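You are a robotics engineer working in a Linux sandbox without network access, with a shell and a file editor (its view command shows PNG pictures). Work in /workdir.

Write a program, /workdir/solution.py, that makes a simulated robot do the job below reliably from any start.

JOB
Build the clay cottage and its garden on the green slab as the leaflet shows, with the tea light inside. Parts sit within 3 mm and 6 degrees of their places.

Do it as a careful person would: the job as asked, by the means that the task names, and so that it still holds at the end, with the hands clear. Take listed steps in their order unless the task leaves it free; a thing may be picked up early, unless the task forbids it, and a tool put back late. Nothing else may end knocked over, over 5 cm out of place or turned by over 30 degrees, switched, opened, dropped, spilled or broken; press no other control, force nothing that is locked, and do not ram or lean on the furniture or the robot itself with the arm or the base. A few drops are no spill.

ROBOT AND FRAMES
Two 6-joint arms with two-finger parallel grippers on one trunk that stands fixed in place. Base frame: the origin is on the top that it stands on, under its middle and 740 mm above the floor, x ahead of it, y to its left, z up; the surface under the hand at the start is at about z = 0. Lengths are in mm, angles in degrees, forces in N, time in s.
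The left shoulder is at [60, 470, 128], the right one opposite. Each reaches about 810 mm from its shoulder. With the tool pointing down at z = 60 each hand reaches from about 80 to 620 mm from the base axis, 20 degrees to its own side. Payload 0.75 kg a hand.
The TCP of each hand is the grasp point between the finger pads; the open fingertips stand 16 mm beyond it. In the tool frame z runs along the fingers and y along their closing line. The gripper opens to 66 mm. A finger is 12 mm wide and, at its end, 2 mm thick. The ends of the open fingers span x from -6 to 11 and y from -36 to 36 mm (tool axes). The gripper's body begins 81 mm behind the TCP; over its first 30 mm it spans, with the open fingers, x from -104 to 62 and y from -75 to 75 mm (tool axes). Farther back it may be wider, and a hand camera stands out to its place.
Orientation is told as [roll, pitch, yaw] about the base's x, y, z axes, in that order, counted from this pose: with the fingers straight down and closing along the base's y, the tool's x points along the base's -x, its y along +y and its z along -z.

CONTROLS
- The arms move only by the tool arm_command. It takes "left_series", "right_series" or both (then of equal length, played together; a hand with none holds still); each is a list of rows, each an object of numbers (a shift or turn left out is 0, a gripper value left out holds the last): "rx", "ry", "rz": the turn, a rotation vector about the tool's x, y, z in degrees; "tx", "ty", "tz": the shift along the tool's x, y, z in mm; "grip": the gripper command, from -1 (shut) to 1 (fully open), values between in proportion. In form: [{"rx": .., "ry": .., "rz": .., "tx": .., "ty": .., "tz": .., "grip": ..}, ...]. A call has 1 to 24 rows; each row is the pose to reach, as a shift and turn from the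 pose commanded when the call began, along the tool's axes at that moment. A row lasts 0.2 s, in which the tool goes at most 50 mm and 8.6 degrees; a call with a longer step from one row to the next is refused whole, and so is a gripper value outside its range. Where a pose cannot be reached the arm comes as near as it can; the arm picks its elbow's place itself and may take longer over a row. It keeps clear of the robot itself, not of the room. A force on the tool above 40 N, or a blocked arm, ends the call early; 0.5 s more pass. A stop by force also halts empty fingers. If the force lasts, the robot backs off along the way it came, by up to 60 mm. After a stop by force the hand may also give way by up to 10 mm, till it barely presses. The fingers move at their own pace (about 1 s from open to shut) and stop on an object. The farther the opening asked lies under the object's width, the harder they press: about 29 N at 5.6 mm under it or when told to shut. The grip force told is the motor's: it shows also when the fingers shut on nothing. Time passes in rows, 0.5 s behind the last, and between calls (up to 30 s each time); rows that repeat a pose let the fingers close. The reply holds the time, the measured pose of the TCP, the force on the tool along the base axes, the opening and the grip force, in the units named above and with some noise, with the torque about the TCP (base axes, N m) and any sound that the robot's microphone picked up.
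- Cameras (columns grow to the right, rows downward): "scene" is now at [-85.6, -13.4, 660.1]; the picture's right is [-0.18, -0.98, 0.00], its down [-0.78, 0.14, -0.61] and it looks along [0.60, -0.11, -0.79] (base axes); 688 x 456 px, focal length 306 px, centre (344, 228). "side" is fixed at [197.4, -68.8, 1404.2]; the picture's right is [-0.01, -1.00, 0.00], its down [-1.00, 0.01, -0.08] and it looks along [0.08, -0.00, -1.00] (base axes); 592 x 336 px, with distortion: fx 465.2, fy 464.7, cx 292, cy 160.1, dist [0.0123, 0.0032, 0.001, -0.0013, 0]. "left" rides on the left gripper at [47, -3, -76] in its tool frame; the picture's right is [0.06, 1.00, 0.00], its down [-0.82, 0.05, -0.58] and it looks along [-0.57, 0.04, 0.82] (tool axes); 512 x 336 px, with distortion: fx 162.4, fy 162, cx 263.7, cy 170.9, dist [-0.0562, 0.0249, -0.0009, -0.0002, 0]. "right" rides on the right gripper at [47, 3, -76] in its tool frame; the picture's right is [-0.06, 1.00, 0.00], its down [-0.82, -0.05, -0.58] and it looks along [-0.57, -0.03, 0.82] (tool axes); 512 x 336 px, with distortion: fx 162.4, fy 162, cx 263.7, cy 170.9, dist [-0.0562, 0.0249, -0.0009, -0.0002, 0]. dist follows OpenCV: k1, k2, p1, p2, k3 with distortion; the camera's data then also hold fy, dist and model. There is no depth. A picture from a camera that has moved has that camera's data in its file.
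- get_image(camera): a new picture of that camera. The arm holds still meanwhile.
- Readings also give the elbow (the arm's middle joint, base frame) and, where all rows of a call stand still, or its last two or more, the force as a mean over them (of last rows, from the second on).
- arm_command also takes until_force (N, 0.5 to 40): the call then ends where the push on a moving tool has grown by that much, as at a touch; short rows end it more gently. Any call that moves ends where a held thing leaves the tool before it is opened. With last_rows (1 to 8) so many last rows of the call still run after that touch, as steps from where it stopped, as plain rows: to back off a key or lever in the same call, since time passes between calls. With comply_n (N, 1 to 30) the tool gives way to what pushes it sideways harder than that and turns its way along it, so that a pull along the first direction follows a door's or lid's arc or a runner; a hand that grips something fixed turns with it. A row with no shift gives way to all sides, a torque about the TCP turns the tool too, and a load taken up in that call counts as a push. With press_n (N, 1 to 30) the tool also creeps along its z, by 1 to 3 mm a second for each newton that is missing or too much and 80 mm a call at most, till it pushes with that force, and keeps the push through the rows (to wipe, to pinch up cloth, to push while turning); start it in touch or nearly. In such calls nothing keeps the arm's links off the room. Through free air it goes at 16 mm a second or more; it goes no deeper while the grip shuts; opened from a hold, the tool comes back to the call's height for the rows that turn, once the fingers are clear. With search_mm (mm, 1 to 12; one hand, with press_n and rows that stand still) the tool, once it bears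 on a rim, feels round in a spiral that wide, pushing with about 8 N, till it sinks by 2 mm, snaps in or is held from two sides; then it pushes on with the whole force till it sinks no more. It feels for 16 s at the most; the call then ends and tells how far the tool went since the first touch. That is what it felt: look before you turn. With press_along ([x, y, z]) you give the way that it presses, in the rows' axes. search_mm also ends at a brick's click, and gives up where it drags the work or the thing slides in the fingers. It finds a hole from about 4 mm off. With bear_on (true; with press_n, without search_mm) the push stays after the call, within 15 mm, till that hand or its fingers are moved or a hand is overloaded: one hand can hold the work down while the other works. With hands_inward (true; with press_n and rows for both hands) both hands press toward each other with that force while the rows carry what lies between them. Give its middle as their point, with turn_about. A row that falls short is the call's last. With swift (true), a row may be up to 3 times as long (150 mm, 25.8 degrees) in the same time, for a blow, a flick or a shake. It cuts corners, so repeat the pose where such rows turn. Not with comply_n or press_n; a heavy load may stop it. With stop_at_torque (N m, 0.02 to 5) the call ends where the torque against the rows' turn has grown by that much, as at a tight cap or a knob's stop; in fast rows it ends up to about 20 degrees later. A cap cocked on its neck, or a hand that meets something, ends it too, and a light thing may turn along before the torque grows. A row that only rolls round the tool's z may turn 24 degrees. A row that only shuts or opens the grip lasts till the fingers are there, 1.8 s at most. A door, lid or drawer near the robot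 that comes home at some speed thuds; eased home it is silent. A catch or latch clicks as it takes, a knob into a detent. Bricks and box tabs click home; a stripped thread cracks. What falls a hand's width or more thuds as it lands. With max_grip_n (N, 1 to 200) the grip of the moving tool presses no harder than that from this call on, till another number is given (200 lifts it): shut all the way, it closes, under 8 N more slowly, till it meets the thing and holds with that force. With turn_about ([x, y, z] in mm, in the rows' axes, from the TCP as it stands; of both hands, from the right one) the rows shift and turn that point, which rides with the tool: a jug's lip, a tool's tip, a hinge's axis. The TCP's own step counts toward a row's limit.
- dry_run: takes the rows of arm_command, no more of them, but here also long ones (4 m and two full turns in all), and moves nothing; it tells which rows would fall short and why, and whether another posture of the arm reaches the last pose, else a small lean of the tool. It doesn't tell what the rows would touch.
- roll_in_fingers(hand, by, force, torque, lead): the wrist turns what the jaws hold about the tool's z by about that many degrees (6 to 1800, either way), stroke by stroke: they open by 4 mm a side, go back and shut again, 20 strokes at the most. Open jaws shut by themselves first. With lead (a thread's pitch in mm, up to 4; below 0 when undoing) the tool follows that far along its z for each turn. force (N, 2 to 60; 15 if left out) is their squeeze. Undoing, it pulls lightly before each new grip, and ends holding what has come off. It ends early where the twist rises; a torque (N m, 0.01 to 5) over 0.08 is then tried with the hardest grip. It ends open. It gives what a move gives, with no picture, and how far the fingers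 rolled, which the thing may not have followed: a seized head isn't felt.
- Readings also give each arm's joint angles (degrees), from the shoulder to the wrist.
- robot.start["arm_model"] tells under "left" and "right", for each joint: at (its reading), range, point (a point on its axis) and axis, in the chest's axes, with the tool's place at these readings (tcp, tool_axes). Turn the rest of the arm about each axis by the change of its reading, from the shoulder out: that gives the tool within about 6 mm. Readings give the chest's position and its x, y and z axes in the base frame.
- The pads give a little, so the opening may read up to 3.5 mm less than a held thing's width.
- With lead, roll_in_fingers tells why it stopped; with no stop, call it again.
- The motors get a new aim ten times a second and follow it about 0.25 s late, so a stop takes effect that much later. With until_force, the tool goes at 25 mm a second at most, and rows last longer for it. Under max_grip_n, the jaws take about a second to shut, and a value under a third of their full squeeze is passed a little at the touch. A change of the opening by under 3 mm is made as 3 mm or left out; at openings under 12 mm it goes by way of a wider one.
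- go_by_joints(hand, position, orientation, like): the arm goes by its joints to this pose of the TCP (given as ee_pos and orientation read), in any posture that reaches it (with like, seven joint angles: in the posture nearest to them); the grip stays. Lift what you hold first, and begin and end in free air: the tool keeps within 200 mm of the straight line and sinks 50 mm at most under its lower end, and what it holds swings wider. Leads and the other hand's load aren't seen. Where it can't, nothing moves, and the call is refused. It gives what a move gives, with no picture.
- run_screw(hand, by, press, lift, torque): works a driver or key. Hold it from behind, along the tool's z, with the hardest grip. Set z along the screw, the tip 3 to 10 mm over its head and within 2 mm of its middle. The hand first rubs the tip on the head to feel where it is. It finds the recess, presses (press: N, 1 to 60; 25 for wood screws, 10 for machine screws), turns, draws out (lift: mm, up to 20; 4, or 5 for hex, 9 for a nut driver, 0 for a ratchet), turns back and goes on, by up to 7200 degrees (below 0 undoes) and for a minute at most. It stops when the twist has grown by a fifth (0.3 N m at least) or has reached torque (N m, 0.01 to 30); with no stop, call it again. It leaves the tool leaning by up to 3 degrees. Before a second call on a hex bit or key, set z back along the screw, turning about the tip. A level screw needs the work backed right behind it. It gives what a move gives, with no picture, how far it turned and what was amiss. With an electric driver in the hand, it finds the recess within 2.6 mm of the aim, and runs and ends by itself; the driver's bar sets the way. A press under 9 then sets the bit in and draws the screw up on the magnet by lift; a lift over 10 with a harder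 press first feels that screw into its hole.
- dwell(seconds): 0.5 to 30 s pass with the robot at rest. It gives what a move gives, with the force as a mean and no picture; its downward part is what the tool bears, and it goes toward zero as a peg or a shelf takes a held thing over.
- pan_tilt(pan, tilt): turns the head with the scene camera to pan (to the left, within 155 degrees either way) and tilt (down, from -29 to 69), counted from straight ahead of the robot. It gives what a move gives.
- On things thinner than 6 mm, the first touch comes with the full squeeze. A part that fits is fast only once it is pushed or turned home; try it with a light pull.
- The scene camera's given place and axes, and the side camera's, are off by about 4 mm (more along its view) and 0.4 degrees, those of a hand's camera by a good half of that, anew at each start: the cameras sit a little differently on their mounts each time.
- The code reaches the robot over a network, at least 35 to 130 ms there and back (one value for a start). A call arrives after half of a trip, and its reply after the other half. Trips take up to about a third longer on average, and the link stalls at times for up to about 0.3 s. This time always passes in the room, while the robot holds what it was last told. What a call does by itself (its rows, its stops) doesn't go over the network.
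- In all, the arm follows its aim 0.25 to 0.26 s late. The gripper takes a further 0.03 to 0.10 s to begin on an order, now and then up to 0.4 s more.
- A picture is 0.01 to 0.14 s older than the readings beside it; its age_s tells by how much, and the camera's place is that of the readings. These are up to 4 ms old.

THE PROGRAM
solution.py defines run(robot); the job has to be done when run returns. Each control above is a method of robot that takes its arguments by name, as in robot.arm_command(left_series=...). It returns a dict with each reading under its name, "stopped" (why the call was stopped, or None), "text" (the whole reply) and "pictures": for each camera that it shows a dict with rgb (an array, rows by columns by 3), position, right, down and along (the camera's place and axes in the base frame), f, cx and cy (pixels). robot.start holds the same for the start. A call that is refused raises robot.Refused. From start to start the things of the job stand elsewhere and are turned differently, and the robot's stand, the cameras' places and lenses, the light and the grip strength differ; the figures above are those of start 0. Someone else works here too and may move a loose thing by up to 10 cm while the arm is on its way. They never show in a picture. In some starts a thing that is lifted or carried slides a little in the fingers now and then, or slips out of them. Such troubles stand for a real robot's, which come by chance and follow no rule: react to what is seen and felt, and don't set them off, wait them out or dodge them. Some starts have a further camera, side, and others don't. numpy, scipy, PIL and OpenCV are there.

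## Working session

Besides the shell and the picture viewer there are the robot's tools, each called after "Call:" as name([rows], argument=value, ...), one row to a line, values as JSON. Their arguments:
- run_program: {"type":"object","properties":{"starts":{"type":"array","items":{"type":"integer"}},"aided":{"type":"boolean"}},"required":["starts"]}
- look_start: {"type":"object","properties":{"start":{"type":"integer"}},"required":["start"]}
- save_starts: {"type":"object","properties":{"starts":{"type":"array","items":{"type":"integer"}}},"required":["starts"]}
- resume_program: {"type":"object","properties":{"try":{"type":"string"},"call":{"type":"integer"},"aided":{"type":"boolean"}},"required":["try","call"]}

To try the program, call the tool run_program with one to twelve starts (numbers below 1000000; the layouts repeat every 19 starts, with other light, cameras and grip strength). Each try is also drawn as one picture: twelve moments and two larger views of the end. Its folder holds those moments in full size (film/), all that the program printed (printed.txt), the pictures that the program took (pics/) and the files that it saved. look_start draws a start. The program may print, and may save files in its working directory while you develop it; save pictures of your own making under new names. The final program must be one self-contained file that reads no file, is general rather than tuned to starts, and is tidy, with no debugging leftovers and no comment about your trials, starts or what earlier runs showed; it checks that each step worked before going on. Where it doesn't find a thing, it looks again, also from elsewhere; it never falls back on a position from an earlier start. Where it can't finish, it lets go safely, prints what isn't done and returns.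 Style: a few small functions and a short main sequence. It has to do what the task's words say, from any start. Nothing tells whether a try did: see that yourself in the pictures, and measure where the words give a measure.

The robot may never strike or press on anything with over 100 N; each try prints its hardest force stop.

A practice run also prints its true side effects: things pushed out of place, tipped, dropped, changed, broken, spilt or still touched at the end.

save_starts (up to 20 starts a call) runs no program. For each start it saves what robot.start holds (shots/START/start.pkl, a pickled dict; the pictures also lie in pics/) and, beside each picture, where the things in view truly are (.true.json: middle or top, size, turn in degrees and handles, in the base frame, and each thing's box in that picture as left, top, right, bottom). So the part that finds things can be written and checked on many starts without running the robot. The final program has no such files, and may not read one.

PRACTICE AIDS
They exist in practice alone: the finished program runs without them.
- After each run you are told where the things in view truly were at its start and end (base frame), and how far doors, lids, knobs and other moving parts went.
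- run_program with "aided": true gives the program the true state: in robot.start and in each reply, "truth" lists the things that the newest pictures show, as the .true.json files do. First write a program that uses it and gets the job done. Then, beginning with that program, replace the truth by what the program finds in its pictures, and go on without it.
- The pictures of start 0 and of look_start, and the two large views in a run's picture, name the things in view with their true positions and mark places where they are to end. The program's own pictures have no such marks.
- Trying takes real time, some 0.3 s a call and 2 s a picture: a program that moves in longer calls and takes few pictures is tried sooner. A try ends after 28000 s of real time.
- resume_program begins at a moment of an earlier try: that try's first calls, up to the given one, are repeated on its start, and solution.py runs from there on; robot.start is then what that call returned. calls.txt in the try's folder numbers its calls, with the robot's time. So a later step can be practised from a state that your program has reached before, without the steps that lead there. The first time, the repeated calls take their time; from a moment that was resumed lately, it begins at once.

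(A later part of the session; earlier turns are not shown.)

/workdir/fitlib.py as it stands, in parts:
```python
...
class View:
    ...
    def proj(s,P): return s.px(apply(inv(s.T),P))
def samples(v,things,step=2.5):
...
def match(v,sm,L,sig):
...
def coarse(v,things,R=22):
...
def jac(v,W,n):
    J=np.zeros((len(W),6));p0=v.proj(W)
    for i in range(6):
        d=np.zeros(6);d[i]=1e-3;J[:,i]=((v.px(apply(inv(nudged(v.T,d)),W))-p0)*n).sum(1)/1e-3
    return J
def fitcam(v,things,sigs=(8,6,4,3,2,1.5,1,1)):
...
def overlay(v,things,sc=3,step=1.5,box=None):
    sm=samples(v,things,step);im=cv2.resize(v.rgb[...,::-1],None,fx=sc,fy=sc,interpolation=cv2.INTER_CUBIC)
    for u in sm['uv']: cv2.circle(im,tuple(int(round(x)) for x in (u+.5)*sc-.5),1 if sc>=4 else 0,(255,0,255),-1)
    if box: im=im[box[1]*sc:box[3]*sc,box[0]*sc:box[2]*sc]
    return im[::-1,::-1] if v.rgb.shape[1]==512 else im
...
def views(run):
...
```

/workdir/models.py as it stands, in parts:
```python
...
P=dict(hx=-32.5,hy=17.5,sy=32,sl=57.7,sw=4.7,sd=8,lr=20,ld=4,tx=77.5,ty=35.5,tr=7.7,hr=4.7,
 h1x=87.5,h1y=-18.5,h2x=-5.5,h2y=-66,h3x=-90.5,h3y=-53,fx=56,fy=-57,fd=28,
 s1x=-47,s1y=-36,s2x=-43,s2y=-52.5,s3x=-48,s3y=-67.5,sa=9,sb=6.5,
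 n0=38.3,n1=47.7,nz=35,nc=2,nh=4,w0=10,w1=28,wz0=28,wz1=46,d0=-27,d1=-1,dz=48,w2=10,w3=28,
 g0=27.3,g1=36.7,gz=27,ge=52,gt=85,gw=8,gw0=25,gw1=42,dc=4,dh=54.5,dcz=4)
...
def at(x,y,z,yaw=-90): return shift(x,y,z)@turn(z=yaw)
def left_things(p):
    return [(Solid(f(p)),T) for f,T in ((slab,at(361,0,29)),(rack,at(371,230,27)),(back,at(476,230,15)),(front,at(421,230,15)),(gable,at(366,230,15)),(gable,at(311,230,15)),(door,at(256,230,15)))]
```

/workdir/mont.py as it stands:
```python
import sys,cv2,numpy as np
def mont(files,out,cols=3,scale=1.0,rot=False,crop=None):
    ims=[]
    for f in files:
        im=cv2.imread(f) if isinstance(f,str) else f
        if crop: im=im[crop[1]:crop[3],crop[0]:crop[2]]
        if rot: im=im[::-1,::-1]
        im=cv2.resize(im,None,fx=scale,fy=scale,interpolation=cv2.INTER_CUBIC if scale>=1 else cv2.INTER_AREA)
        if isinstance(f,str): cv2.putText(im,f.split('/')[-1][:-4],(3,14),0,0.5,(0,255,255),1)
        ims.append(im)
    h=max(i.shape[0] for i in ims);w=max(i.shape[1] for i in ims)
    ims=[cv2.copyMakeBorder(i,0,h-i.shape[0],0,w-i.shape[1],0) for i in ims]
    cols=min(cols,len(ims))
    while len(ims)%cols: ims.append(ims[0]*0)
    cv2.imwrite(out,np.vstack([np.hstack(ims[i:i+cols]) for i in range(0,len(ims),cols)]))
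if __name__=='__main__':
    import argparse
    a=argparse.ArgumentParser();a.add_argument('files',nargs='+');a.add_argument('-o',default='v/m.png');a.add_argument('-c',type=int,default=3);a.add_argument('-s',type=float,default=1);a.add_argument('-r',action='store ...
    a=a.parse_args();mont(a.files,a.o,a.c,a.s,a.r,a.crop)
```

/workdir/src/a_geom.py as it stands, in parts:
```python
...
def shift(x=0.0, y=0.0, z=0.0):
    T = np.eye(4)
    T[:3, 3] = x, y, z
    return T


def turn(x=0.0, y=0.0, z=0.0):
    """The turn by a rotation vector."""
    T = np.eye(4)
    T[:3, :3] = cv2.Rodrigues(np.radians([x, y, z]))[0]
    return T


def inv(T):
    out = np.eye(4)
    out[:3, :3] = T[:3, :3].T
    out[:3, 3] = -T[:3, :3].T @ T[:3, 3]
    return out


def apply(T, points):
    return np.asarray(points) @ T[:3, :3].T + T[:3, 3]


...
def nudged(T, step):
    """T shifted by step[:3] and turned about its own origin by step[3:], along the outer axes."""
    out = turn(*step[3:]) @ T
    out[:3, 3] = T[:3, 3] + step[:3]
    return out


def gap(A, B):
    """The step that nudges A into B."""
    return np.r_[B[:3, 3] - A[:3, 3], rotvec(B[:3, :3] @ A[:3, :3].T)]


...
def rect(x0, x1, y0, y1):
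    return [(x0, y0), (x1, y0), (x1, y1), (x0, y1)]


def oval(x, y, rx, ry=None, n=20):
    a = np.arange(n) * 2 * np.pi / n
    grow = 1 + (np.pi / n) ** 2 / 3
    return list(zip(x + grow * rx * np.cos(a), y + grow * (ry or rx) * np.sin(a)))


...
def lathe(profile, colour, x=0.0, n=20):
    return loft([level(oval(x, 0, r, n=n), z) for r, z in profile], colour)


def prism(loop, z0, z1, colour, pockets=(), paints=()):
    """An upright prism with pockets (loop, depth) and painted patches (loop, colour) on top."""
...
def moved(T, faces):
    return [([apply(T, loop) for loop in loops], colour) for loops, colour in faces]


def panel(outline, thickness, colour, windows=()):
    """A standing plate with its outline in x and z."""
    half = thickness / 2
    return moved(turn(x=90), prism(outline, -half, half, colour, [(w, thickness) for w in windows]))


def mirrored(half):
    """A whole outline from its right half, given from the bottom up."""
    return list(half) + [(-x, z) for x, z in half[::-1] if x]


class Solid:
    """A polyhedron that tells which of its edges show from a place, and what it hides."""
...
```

View /workdir/v/a.png

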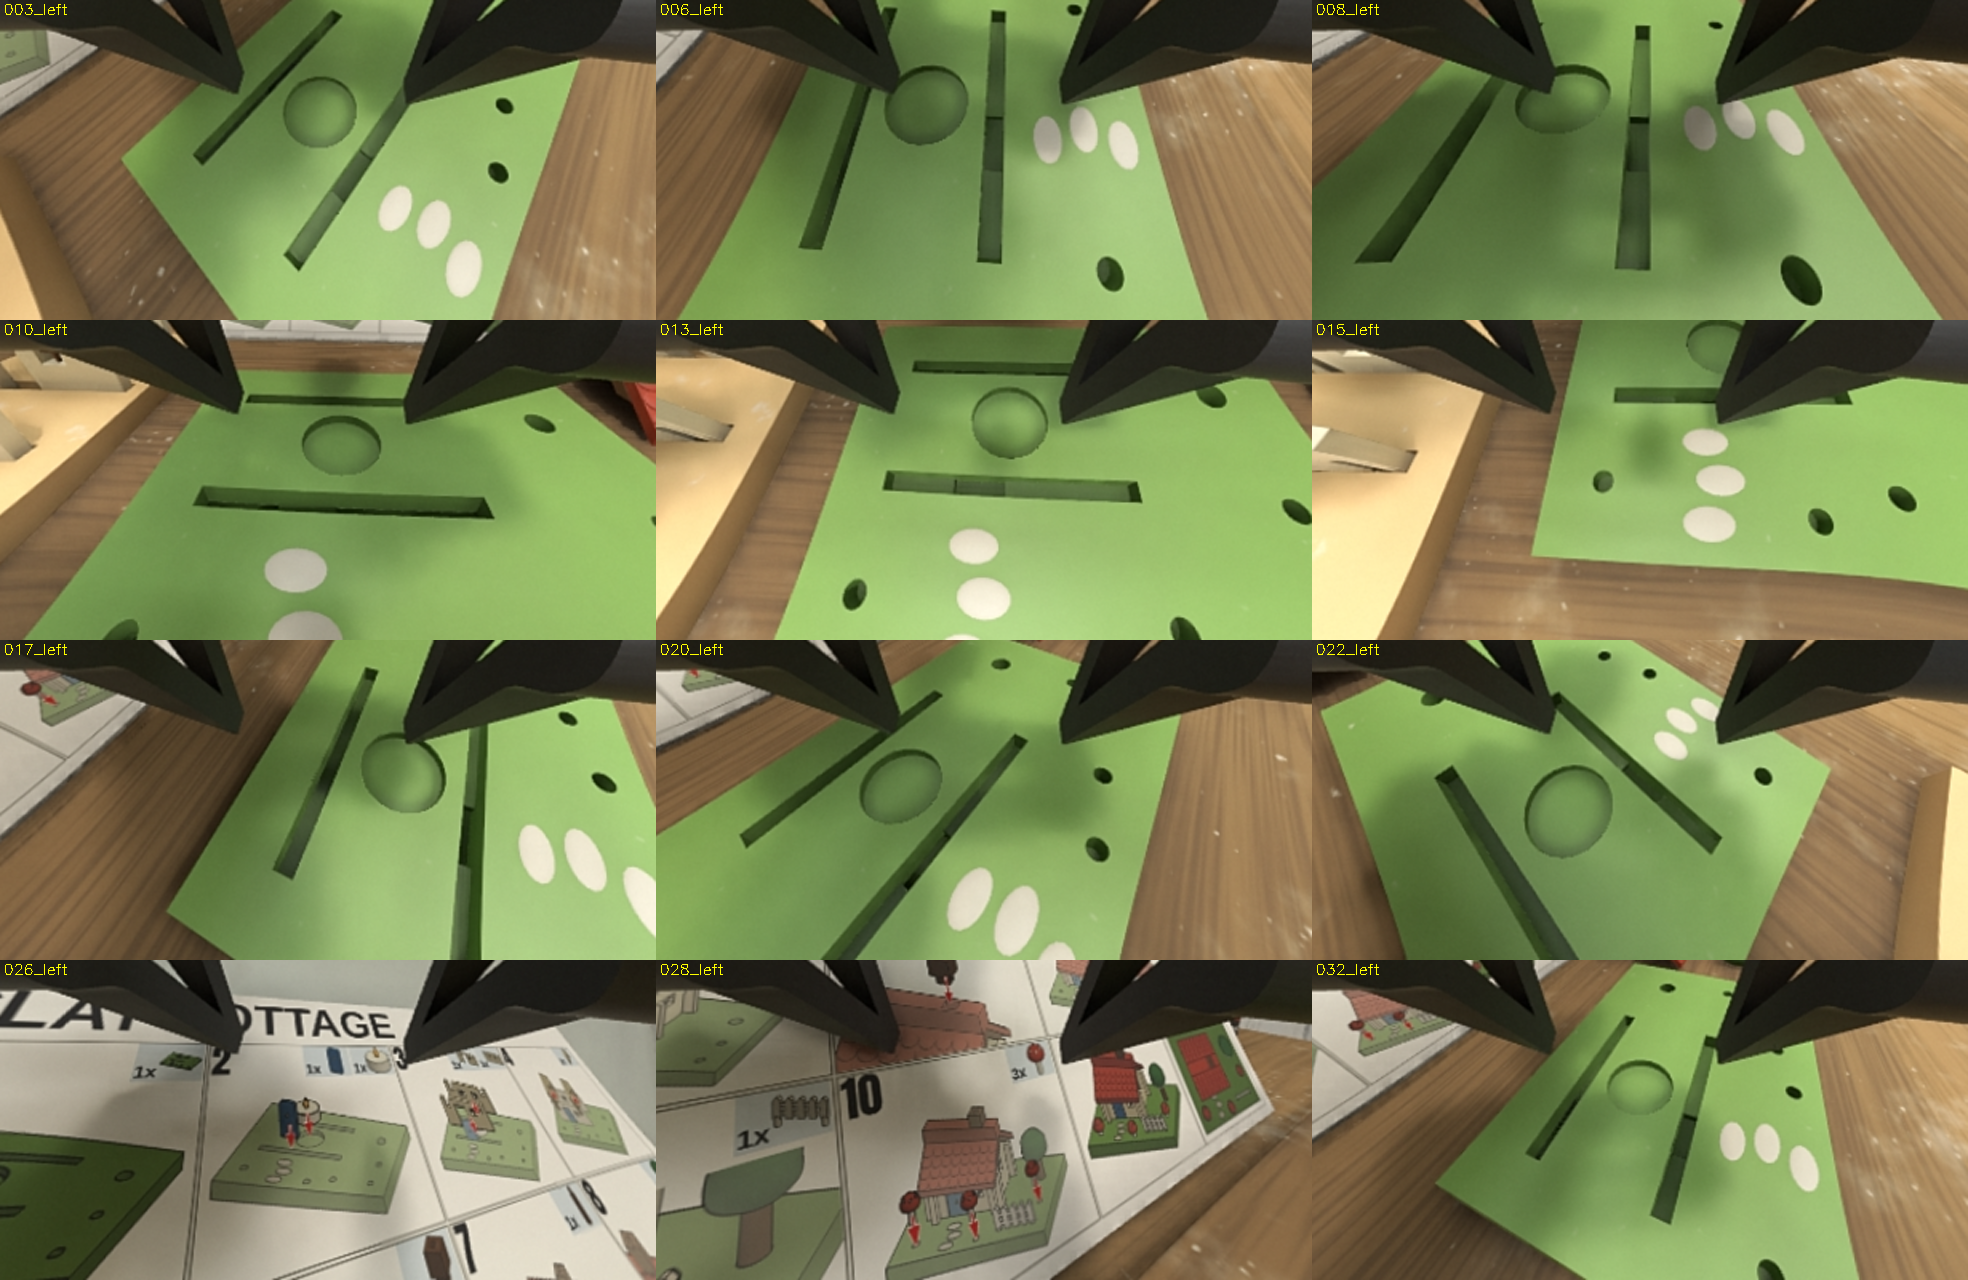

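```bash
cd /workdir; cat >> fitlib.py <<'EOF'
def bundle(V,mk,P,free,sigs=(3,2,1.5,1,1,.7),intr=False,sd=3):
    n=len(free);ni=4 if intr else 0
    for sig in sigs:
        th=mk(P);dth=[mk({**P,k:P[k]+.01}) for k in free]
        N=n+ni+6*len(V);H=np.zeros((N,N));g=np.zeros(N);res=[]
        for vi,v in enumerate(V):
            sm=samples(v,th,2);d,w=match(v,sm,max(3,2*sig),sig*1.5);J=np.zeros((len(d),n+ni+6));J[:,n+ni:]=jac(v,sm['W'],sm['n'])
            for j,t2 in enumerate(dth):
                W=sm['W'].copy()
                for k,(S,T) in enumerate(t2):
                    m=sm['k']==k;e=sm['e'][m];W[m]=apply(T,S.corners[e]+(S.ends[e]-S.corners[e])*sm['t'][m,None])
                J[:,j]=((v.proj(W)-sm['uv'])*sm['n']).sum(1)/.01
            if intr: J[:,n:n+2]=sm['n'];J[:,n+2:n+4]=sm['n']*(sm['uv']-v.c)/v.f
            ww=w/(1+(d/(sig*.5))**2);idx=np.r_[np.arange(n+ni),n+ni+6*vi+np.arange(6)]
            H[np.ix_(idx,idx)]+=J.T@(J*ww[:,None]);g[idx]+=J.T@(ww*d);res.append(abs(d[w>0]))
            pr=np.array([1/64]*3+[1/16]*3);H[idx[-6:],idx[-6:]]+=pr;g[idx[-6:]]+=pr*gap(v.T,v.T0)
        H[np.arange(n+ni),np.arange(n+ni)]+=1/sd**2
        x=np.linalg.solve(H,g)*1.3
        for j,k in enumerate(free):P[k]+=x[j]
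        for vi,v in enumerate(V):
            v.T=nudged(v.T,x[n+ni+6*vi:][:6])
            if intr: v.c=v.c+x[n:n+2];v.f=v.f+x[n+2:n+4]
        print('sig',sig,'median',np.median(np.concatenate(res)).round(3),V[0].c,V[0].f)
    s=np.sqrt(np.diag(np.linalg.inv(H)))*.3
    print(', '.join(f'{k}={P[k]:.2f}'+(f'(±{s[j]:.1f})' if s[j]>.1 else '') for j,k in enumerate(free)))
EOF
cat > t1.py <<'EOF'
from models import *
from mont import mont
import time
th=left_things(P)
V=[v for v in views('003_start1') if v.cam=='left'][2:]+[v for v in views('004_start1') if v.cam=='left'][:9]
for v in V:
    coarse(v,th);r=fitcam(v,th)
P['td']=16;P['hd']=14
bundle(V,left_things,P,list(P),sigs=(4,3,3,2,2,1.5,1.5,1,1,1,.7,.7),intr=True)
th=left_things(P)
ims=[overlay(v,th,3,box=(130,0,400,170)) for v in V]
pickle.dump((V,P),open('v/left.pkl','wb'))
mont([ims[i] for i in (0,1,3,10,11,17)],'v/a.png',2)
EOF
python3 t1.py
```

```text
sig 4 median 0.409 [263.04 171.17] [163.13 162.59]
sig 3 median 0.258 [263.18 170.93] [162.89 162.44]
sig 3 median 0.186 [263.16 170.82] [162.85 162.39]
sig 2 median 0.165 [263.2  170.82] [162.72 162.17]
sig 2 median 0.148 [263.19 170.8 ] [162.73 162.17]
sig 1.5 median 0.144 [263.2  170.75] [162.67 162.1 ]
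sig 1.5 median 0.14 [263.19 170.73] [162.67 162.12]
sig 1 median 0.138 [263.2  170.69] [162.59 162.05]
sig 1 median 0.137 [263.2  170.67] [162.57 162.03]
sig 1 median 0.136 [263.2  170.68] [162.56 162.03]
sig 0.7 median 0.136 [263.2  170.62] [162.51 162.  ]
sig 0.7 median 0.134 [263.2  170.61] [162.49 161.99]
hx=-30.02, hy=18.02, sy=32.00, sl=57.34, sw=4.36, sd=11.31, lr=19.48, ld=5.90, tx=77.93, ty=34.93, tr=7.07, hr=4.37, h1x=87.99, h1y=-18.01, h2x=-2.96, h2y=-67.00, h3x=-87.97, h3y=-55.00, fx=57.92, fy=-57.97, fd=27.87, s1x=-43.93, s1y=-37.00, s2x=-38.94, s2y=-53.01, s3x=-44.95, s3y=-69.03, sa=9.92, sb=5.96, n0=38.38, n1=47.78, nz=41.09, nc=2.29, nh=4.83, w0=10.02, w1=26.00, wz0=31.24, wz1=47.50, d0=-27.36, d1=-0.67, dz=51.45, w2=10.89, w3=27.03, g0=27.35, g1=36.79, gz=30.95, ge=48.20, gt=85.05, gw=8.14, gw0=28.10, gw1=44.39, dc=2.84, dh=54.69, dcz=4.46(±0.1), td=16.00(±0.9), hd=20.53(±0.9)
```

View /workdir/v/a.png

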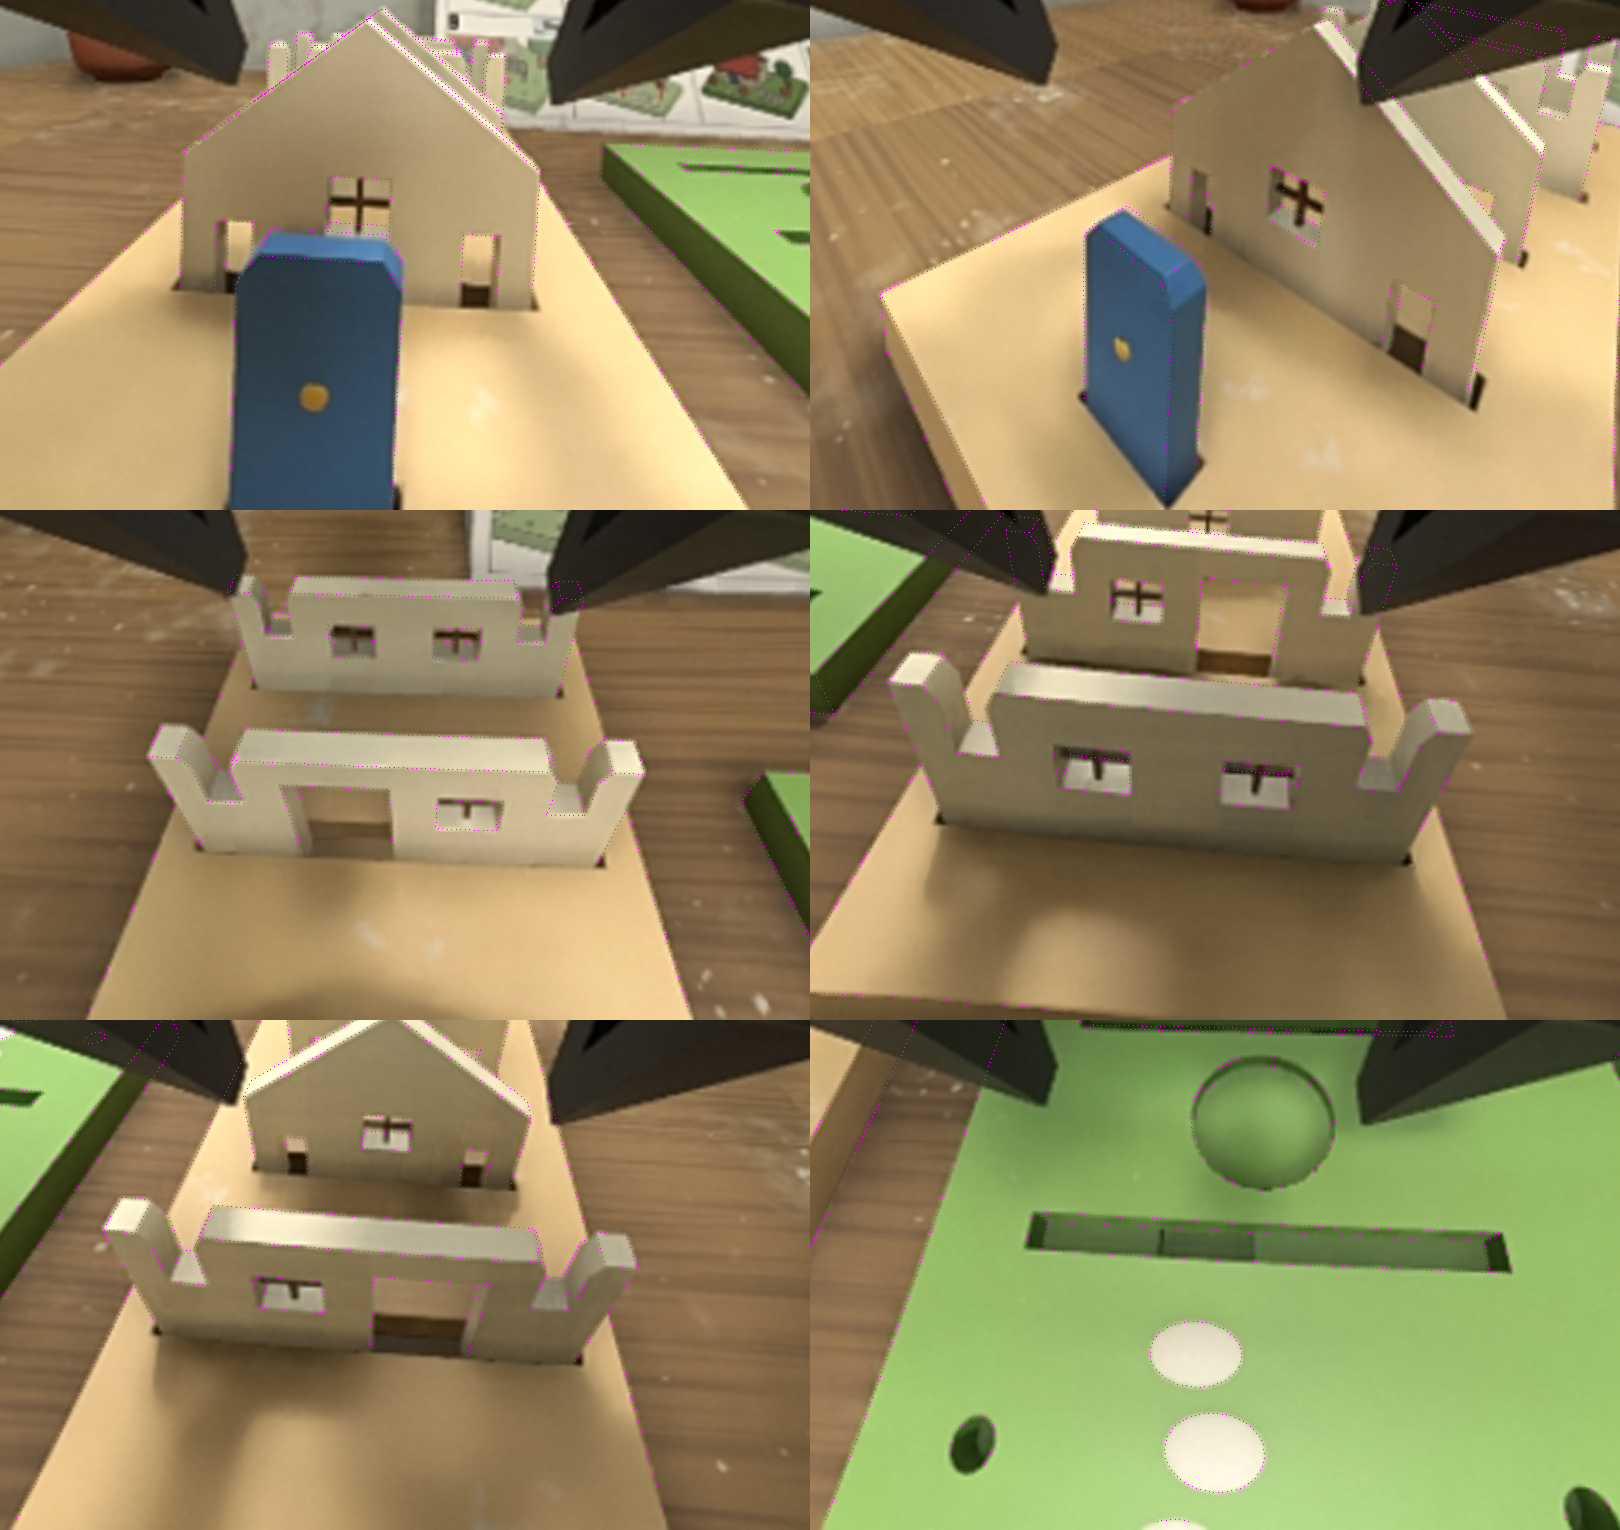

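```bash
cd /workdir; cat >> models.py <<'EOF'
P.update(hx=-30,hy=18,sy=32,sl=57.4,sw=4.4,sd=10,lr=19.5,ld=6,tx=78,ty=35,tr=7.3,hr=4.4,h1x=88,h1y=-18,h2x=-3,h2y=-67,h3x=-88,h3y=-55,fx=58,fy=-58,fd=28,s1x=-44,s1y=-37,s2x=-39,s2y=-53,s3x=-45,s3y=-69,sa=10,sb=6,n0=38.3,n1=47.7,nz=41,nc=2.4,nh=5,w0=10,w1=26,wz0=31.3,wz1=47.4,d0=-27.3,d1=-.7,dz=51.4,w2=11,w3=27,g0=27.3,g1=36.7,gz=31,ge=48.2,gt=85,gw=8,gw0=28.2,gw1=44.3,dc=3,dh=54.5,dcz=4.5,td=16,hd=14)
P.update(rl=56.5,rw=10,rh=64,rk=46,re=54,rez=5,ri=50,rv=40,ox=30,ow=6.4,od=12,cb=12,cp=6,cr=4,tk=48,tp=4,tt=2,ttz=58,
 c0=17,c1=22,cz1=7,c2=23,cz2=15,c3=22.5,cz3=26,c4=15,cz4=38,c5=5,
 fw=4,ft=3,fs=37,fp=1,fb=14,f1=17,f2=22,f3=28,f4=33,fr=2,
 m0=2,mz0=4,ms=4,mz1=23,m1=10.5,m2=11.5,mz2=27,m3=9.5,mz3=33,m4=4,mz4=36.5,
 lh=17,lc=1.2,fl0=2,fl1=3.6,flz=24,fl2=.8)
for k,v in dict(cx=498,cy=-341,cyaw=131,ax=194,ay=-287,bx=231,by=-189,lx=111,ly=-113,rx=456,ry=-210).items(): P['_'+k]=v
def roof(p):
    L=p['rl']
    out=mirrored([(0,p['rv']),(p['ri'],0),(p['re'],p['rez']),(p['rw'],p['rk'])])
    f=moved(turn(z=90),panel(out,2*L,'r'))
    return f+prism(rect(-L,L,-p['rw'],p['rw']),p['rk']-.01,p['rh'],'r',[(rect(p['ox']-p['ow'],p['ox']+p['ow'],-p['ow'],p['ow']),p['od'])])
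def chimney(p):
    c=p['cp'];return prism(rect(-c,c,-c,c),0,p['cb']+1,'n')+prism(rect(-10,10,-10,10),p['cb'],32,'n',[(oval(0,0,p['cr'],n=12),8)])
def trunk(p): return lathe([(7,0),(7,p['tk']),(p['tp'],p['tk']+.01),(p['tp'],p['ttz']),(p['tt'],62)],'n')
def crown(p): return lathe([(p['c0'],0)]+[(p[f'c{i}'],p[f'cz{i}']) for i in (1,2,3,4)]+[(p['c5'],42)],'g',n=28)
def fence(p):
    f=[]
    for x in (-28,-14,0,14,28):
        f+=moved(shift(x),panel(mirrored([(p['fw'],p['fb']),(p['fw'],p['fs']),(p['fp'],42)]),2*p['ft'],'w'))
    for a,b in (('f1','f2'),('f3','f4')): f+=panel(rect(-27,27,p[a],p[b]),2*p['fr'],'w')
    return f
def toad(p): return lathe([(p['m0'],0),(p['ms'],p['mz0']),(p['ms'],p['mz1']+1)],'w')+lathe([(p[f'm{i}'],p[f'mz{i}']) for i in (1,2,3,4)],'r')
def light(p): return lathe([(19,0),(19,p['lh']-p['lc']),(19-p['lc'],p['lh'])],'w',n=32)+lathe([(p['fl0'],p['lh']-.5),(p['fl1'],p['flz']),(p['fl2'],34)],'o',n=12)
def block(p): return prism(rect(-55,55,-115,115),-18,0,'y',[(oval(x,y,4.5,n=16),12) for x,y in ((0,-35),(-28,-85),(28,-85))]+[(rect(-36.5,-23.5,78.5,91.5),12)])
def right_things(p):
    return [(Solid(f(p)),T) for f,T in ((slab,at(361,0,29)),(block,at(361,-355,27)),(roof,at(p['_rx'],p['_ry'],9)),(chimney,at(p['_cx'],p['_cy'],9,p['_cyaw'])),(trunk,at(446,-385,13)),(crown,at(341,-200,9)),(fence,at(381,-355,15)),(toad,at(p['_ax'],p['_ay'],0)),(toad,at(p['_bx'],p['_by'],9)),(toad,at(183,-382,0)),(light,at(p['_lx'],p['_ly'],0)))]
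EOF
cat > t2.py <<'EOF'
from models import *
from mont import mont
import time
th=right_things(P)
V=[v for v in views('003_start1') if v.cam=='right'][2:]+[v for v in views('004_start1') if v.cam=='right'][3:]
for v in V:
    coarse(v,th);r=fitcam(v,th);print(r,gap(v.T0,v.T))
free=list(P)[list(P).index('rl'):]+['tr','hr','sd']
bundle(V,right_things,P,free,sigs=(4,3,3,2,2,1.5,1.5,1,1,1,.7,.7),intr=False)
th=right_things(P)
ims=[overlay(v,th,4,step=2.5,box=(180,0,345,150)) for v in V]
pickle.dump((V,P),open('v/right.pkl','wb'))
mont(ims[1:10],'v/a.png',3)
for v in V: print(gap(v.T0,v.T))
EOF
python3 t2.py
```

```text
(1480, np.float64(0.19468602653687805)) [ 2.42  1.77  2.46  0.77  0.59 -1.  ]
(868, np.float64(0.4765788001058839)) [-0.15  1.91  1.84  0.49 -0.58 -0.98]
(792, np.float64(0.3884194803756865)) [-0.44  2.48  2.58  1.2   0.37 -0.99]
(875, np.float64(0.6157669031911684)) [ 0.02  1.85  0.34  0.67  0.55 -1.03]
(1306, np.float64(0.28880190137339373)) [-1.73  2.05  2.41  1.3   0.62 -0.89]
(1270, np.float64(0.464554752326204)) [-1.23  2.2   2.08  1.22  0.14 -0.97]
(592, np.float64(0.37462983407125794)) [-1.12  2.31  2.3   0.85 -0.47 -1.06]
(389, np.float64(0.44643498972502527)) [ 1.71  3.38  0.99 -0.21 -0.08 -1.22]
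(1177, np.float64(0.4916795955111065)) [-2.24  2.13  2.93  0.42  0.77 -1.47]
(708, np.float64(0.32145553988564646)) [-2.6   1.68  3.02  0.04  0.75 -1.59]
(936, np.float64(0.09939491985344726)) [-0.41  2.9   2.4   0.74  0.19 -1.07]
(1007, np.float64(0.13322532100842402)) [-1.52  1.99  3.08  0.82  0.45 -1.15]
(1625, np.float64(0.10742462222199856)) [ 1.43  2.49  2.69  0.74  0.4  -1.15]
(1037, np.float64(0.3646757814373517)) [ 0.83  3.38  3.14  0.55  0.36 -0.97]
(1865, np.float64(0.17336358593638213)) [ 1.2   2.91  3.05  0.66  0.43 -1.23]
sig 4 median 0.347 [263.2 170.4] [162.4 162. ]
sig 3 median 0.28 [263.2 170.4] [162.4 162. ]
sig 3 median 0.239 [263.2 170.4] [162.4 162. ]
sig 2 median 0.234 [263.2 170.4] [162.4 162. ]
sig 2 median 0.211 [263.2 170.4] [162.4 162. ]
sig 1.5 median 0.206 [263.2 170.4] [162.4 162. ]
sig 1.5 median 0.195 [263.2 170.4] [162.4 162. ]
sig 1 median 0.188 [263.2 170.4] [162.4 162. ]
sig 1 median 0.181 [263.2 170.4] [162.4 162. ]
sig 1 median 0.179 [263.2 170.4] [162.4 162. ]
sig 0.7 median 0.177 [263.2 170.4] [162.4 162. ]
sig 0.7 median 0.174 [263.2 170.4] [162.4 162. ]
rl=56.21, rw=10.88, rh=64.05, rk=44.04, re=54.04, rez=7.74, ri=51.74, rv=33.84, ox=25.84, ow=6.55, od=11.83(±0.1), cb=13.06, cp=5.92, cr=4.49, tk=48.11, tp=4.00, tt=2.78, ttz=59.79, c0=16.45, c1=21.76, cz1=6.95(±0.1), c2=23.23, cz2=17.35(±0.3), c3=22.45, cz3=26.45(±0.2), c4=18.32(±0.1), cz4=35.01(±0.1), c5=9.48, fw=4.09, ft=2.92, fs=38.50, fp=1.27, fb=12.34, f1=17.50, f2=22.29, f3=29.46, f4=34.34, fr=1.84, m0=2.25, mz0=2.36(±0.1), ms=3.96, mz1=22.28, m1=10.42, m2=12.11, mz2=26.85(±0.1), m3=10.57, mz3=32.91(±0.2), m4=7.12, mz4=36.23, lh=18.02, lc=1.02, fl0=2.69, fl1=4.33, flz=23.64(±0.2), fl2=1.02, _cx=498.13, _cy=-340.91, _cyaw=132.09(±0.2), _ax=193.81, _ay=-286.97, _bx=231.08, _by=-188.95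, _lx=111.33(±0.1), _ly=-112.49(±0.2), _rx=456.08, _ry=-209.90, tr=7.32, hr=4.40, sd=11.05
[ 1.89  2.38  2.73  0.57  0.37 -1.  ]
[ 1.52  1.88  1.79  0.48 -0.   -1.  ]
[-0.71  2.5   2.42  1.2   0.25 -0.98]
[-0.75  1.55  2.32  0.46  0.3  -1.19]
[-1.55  2.01  2.6   1.28  0.69 -0.88]
[-0.76  2.14  2.32  1.14  0.28 -0.84]
[-0.86  2.28  2.6   0.94 -0.29 -1.17]
[ 1.56  2.29  2.39  0.51 -0.08 -1.16]
[-2.1   1.8   3.08  0.51  0.87 -1.39]
[-1.84  2.27  3.57  0.21  1.05 -1.48]
[-0.86  3.25  2.49  0.62  0.03 -1.07]
[-1.51  2.04  3.09  0.8   0.46 -1.15]
[ 1.43  2.71  2.8   0.66  0.4  -1.14]
[ 0.21  2.99  2.6   0.76  0.31 -1.19]
[ 1.13  3.06  2.84  0.64  0.34 -1.23]
```

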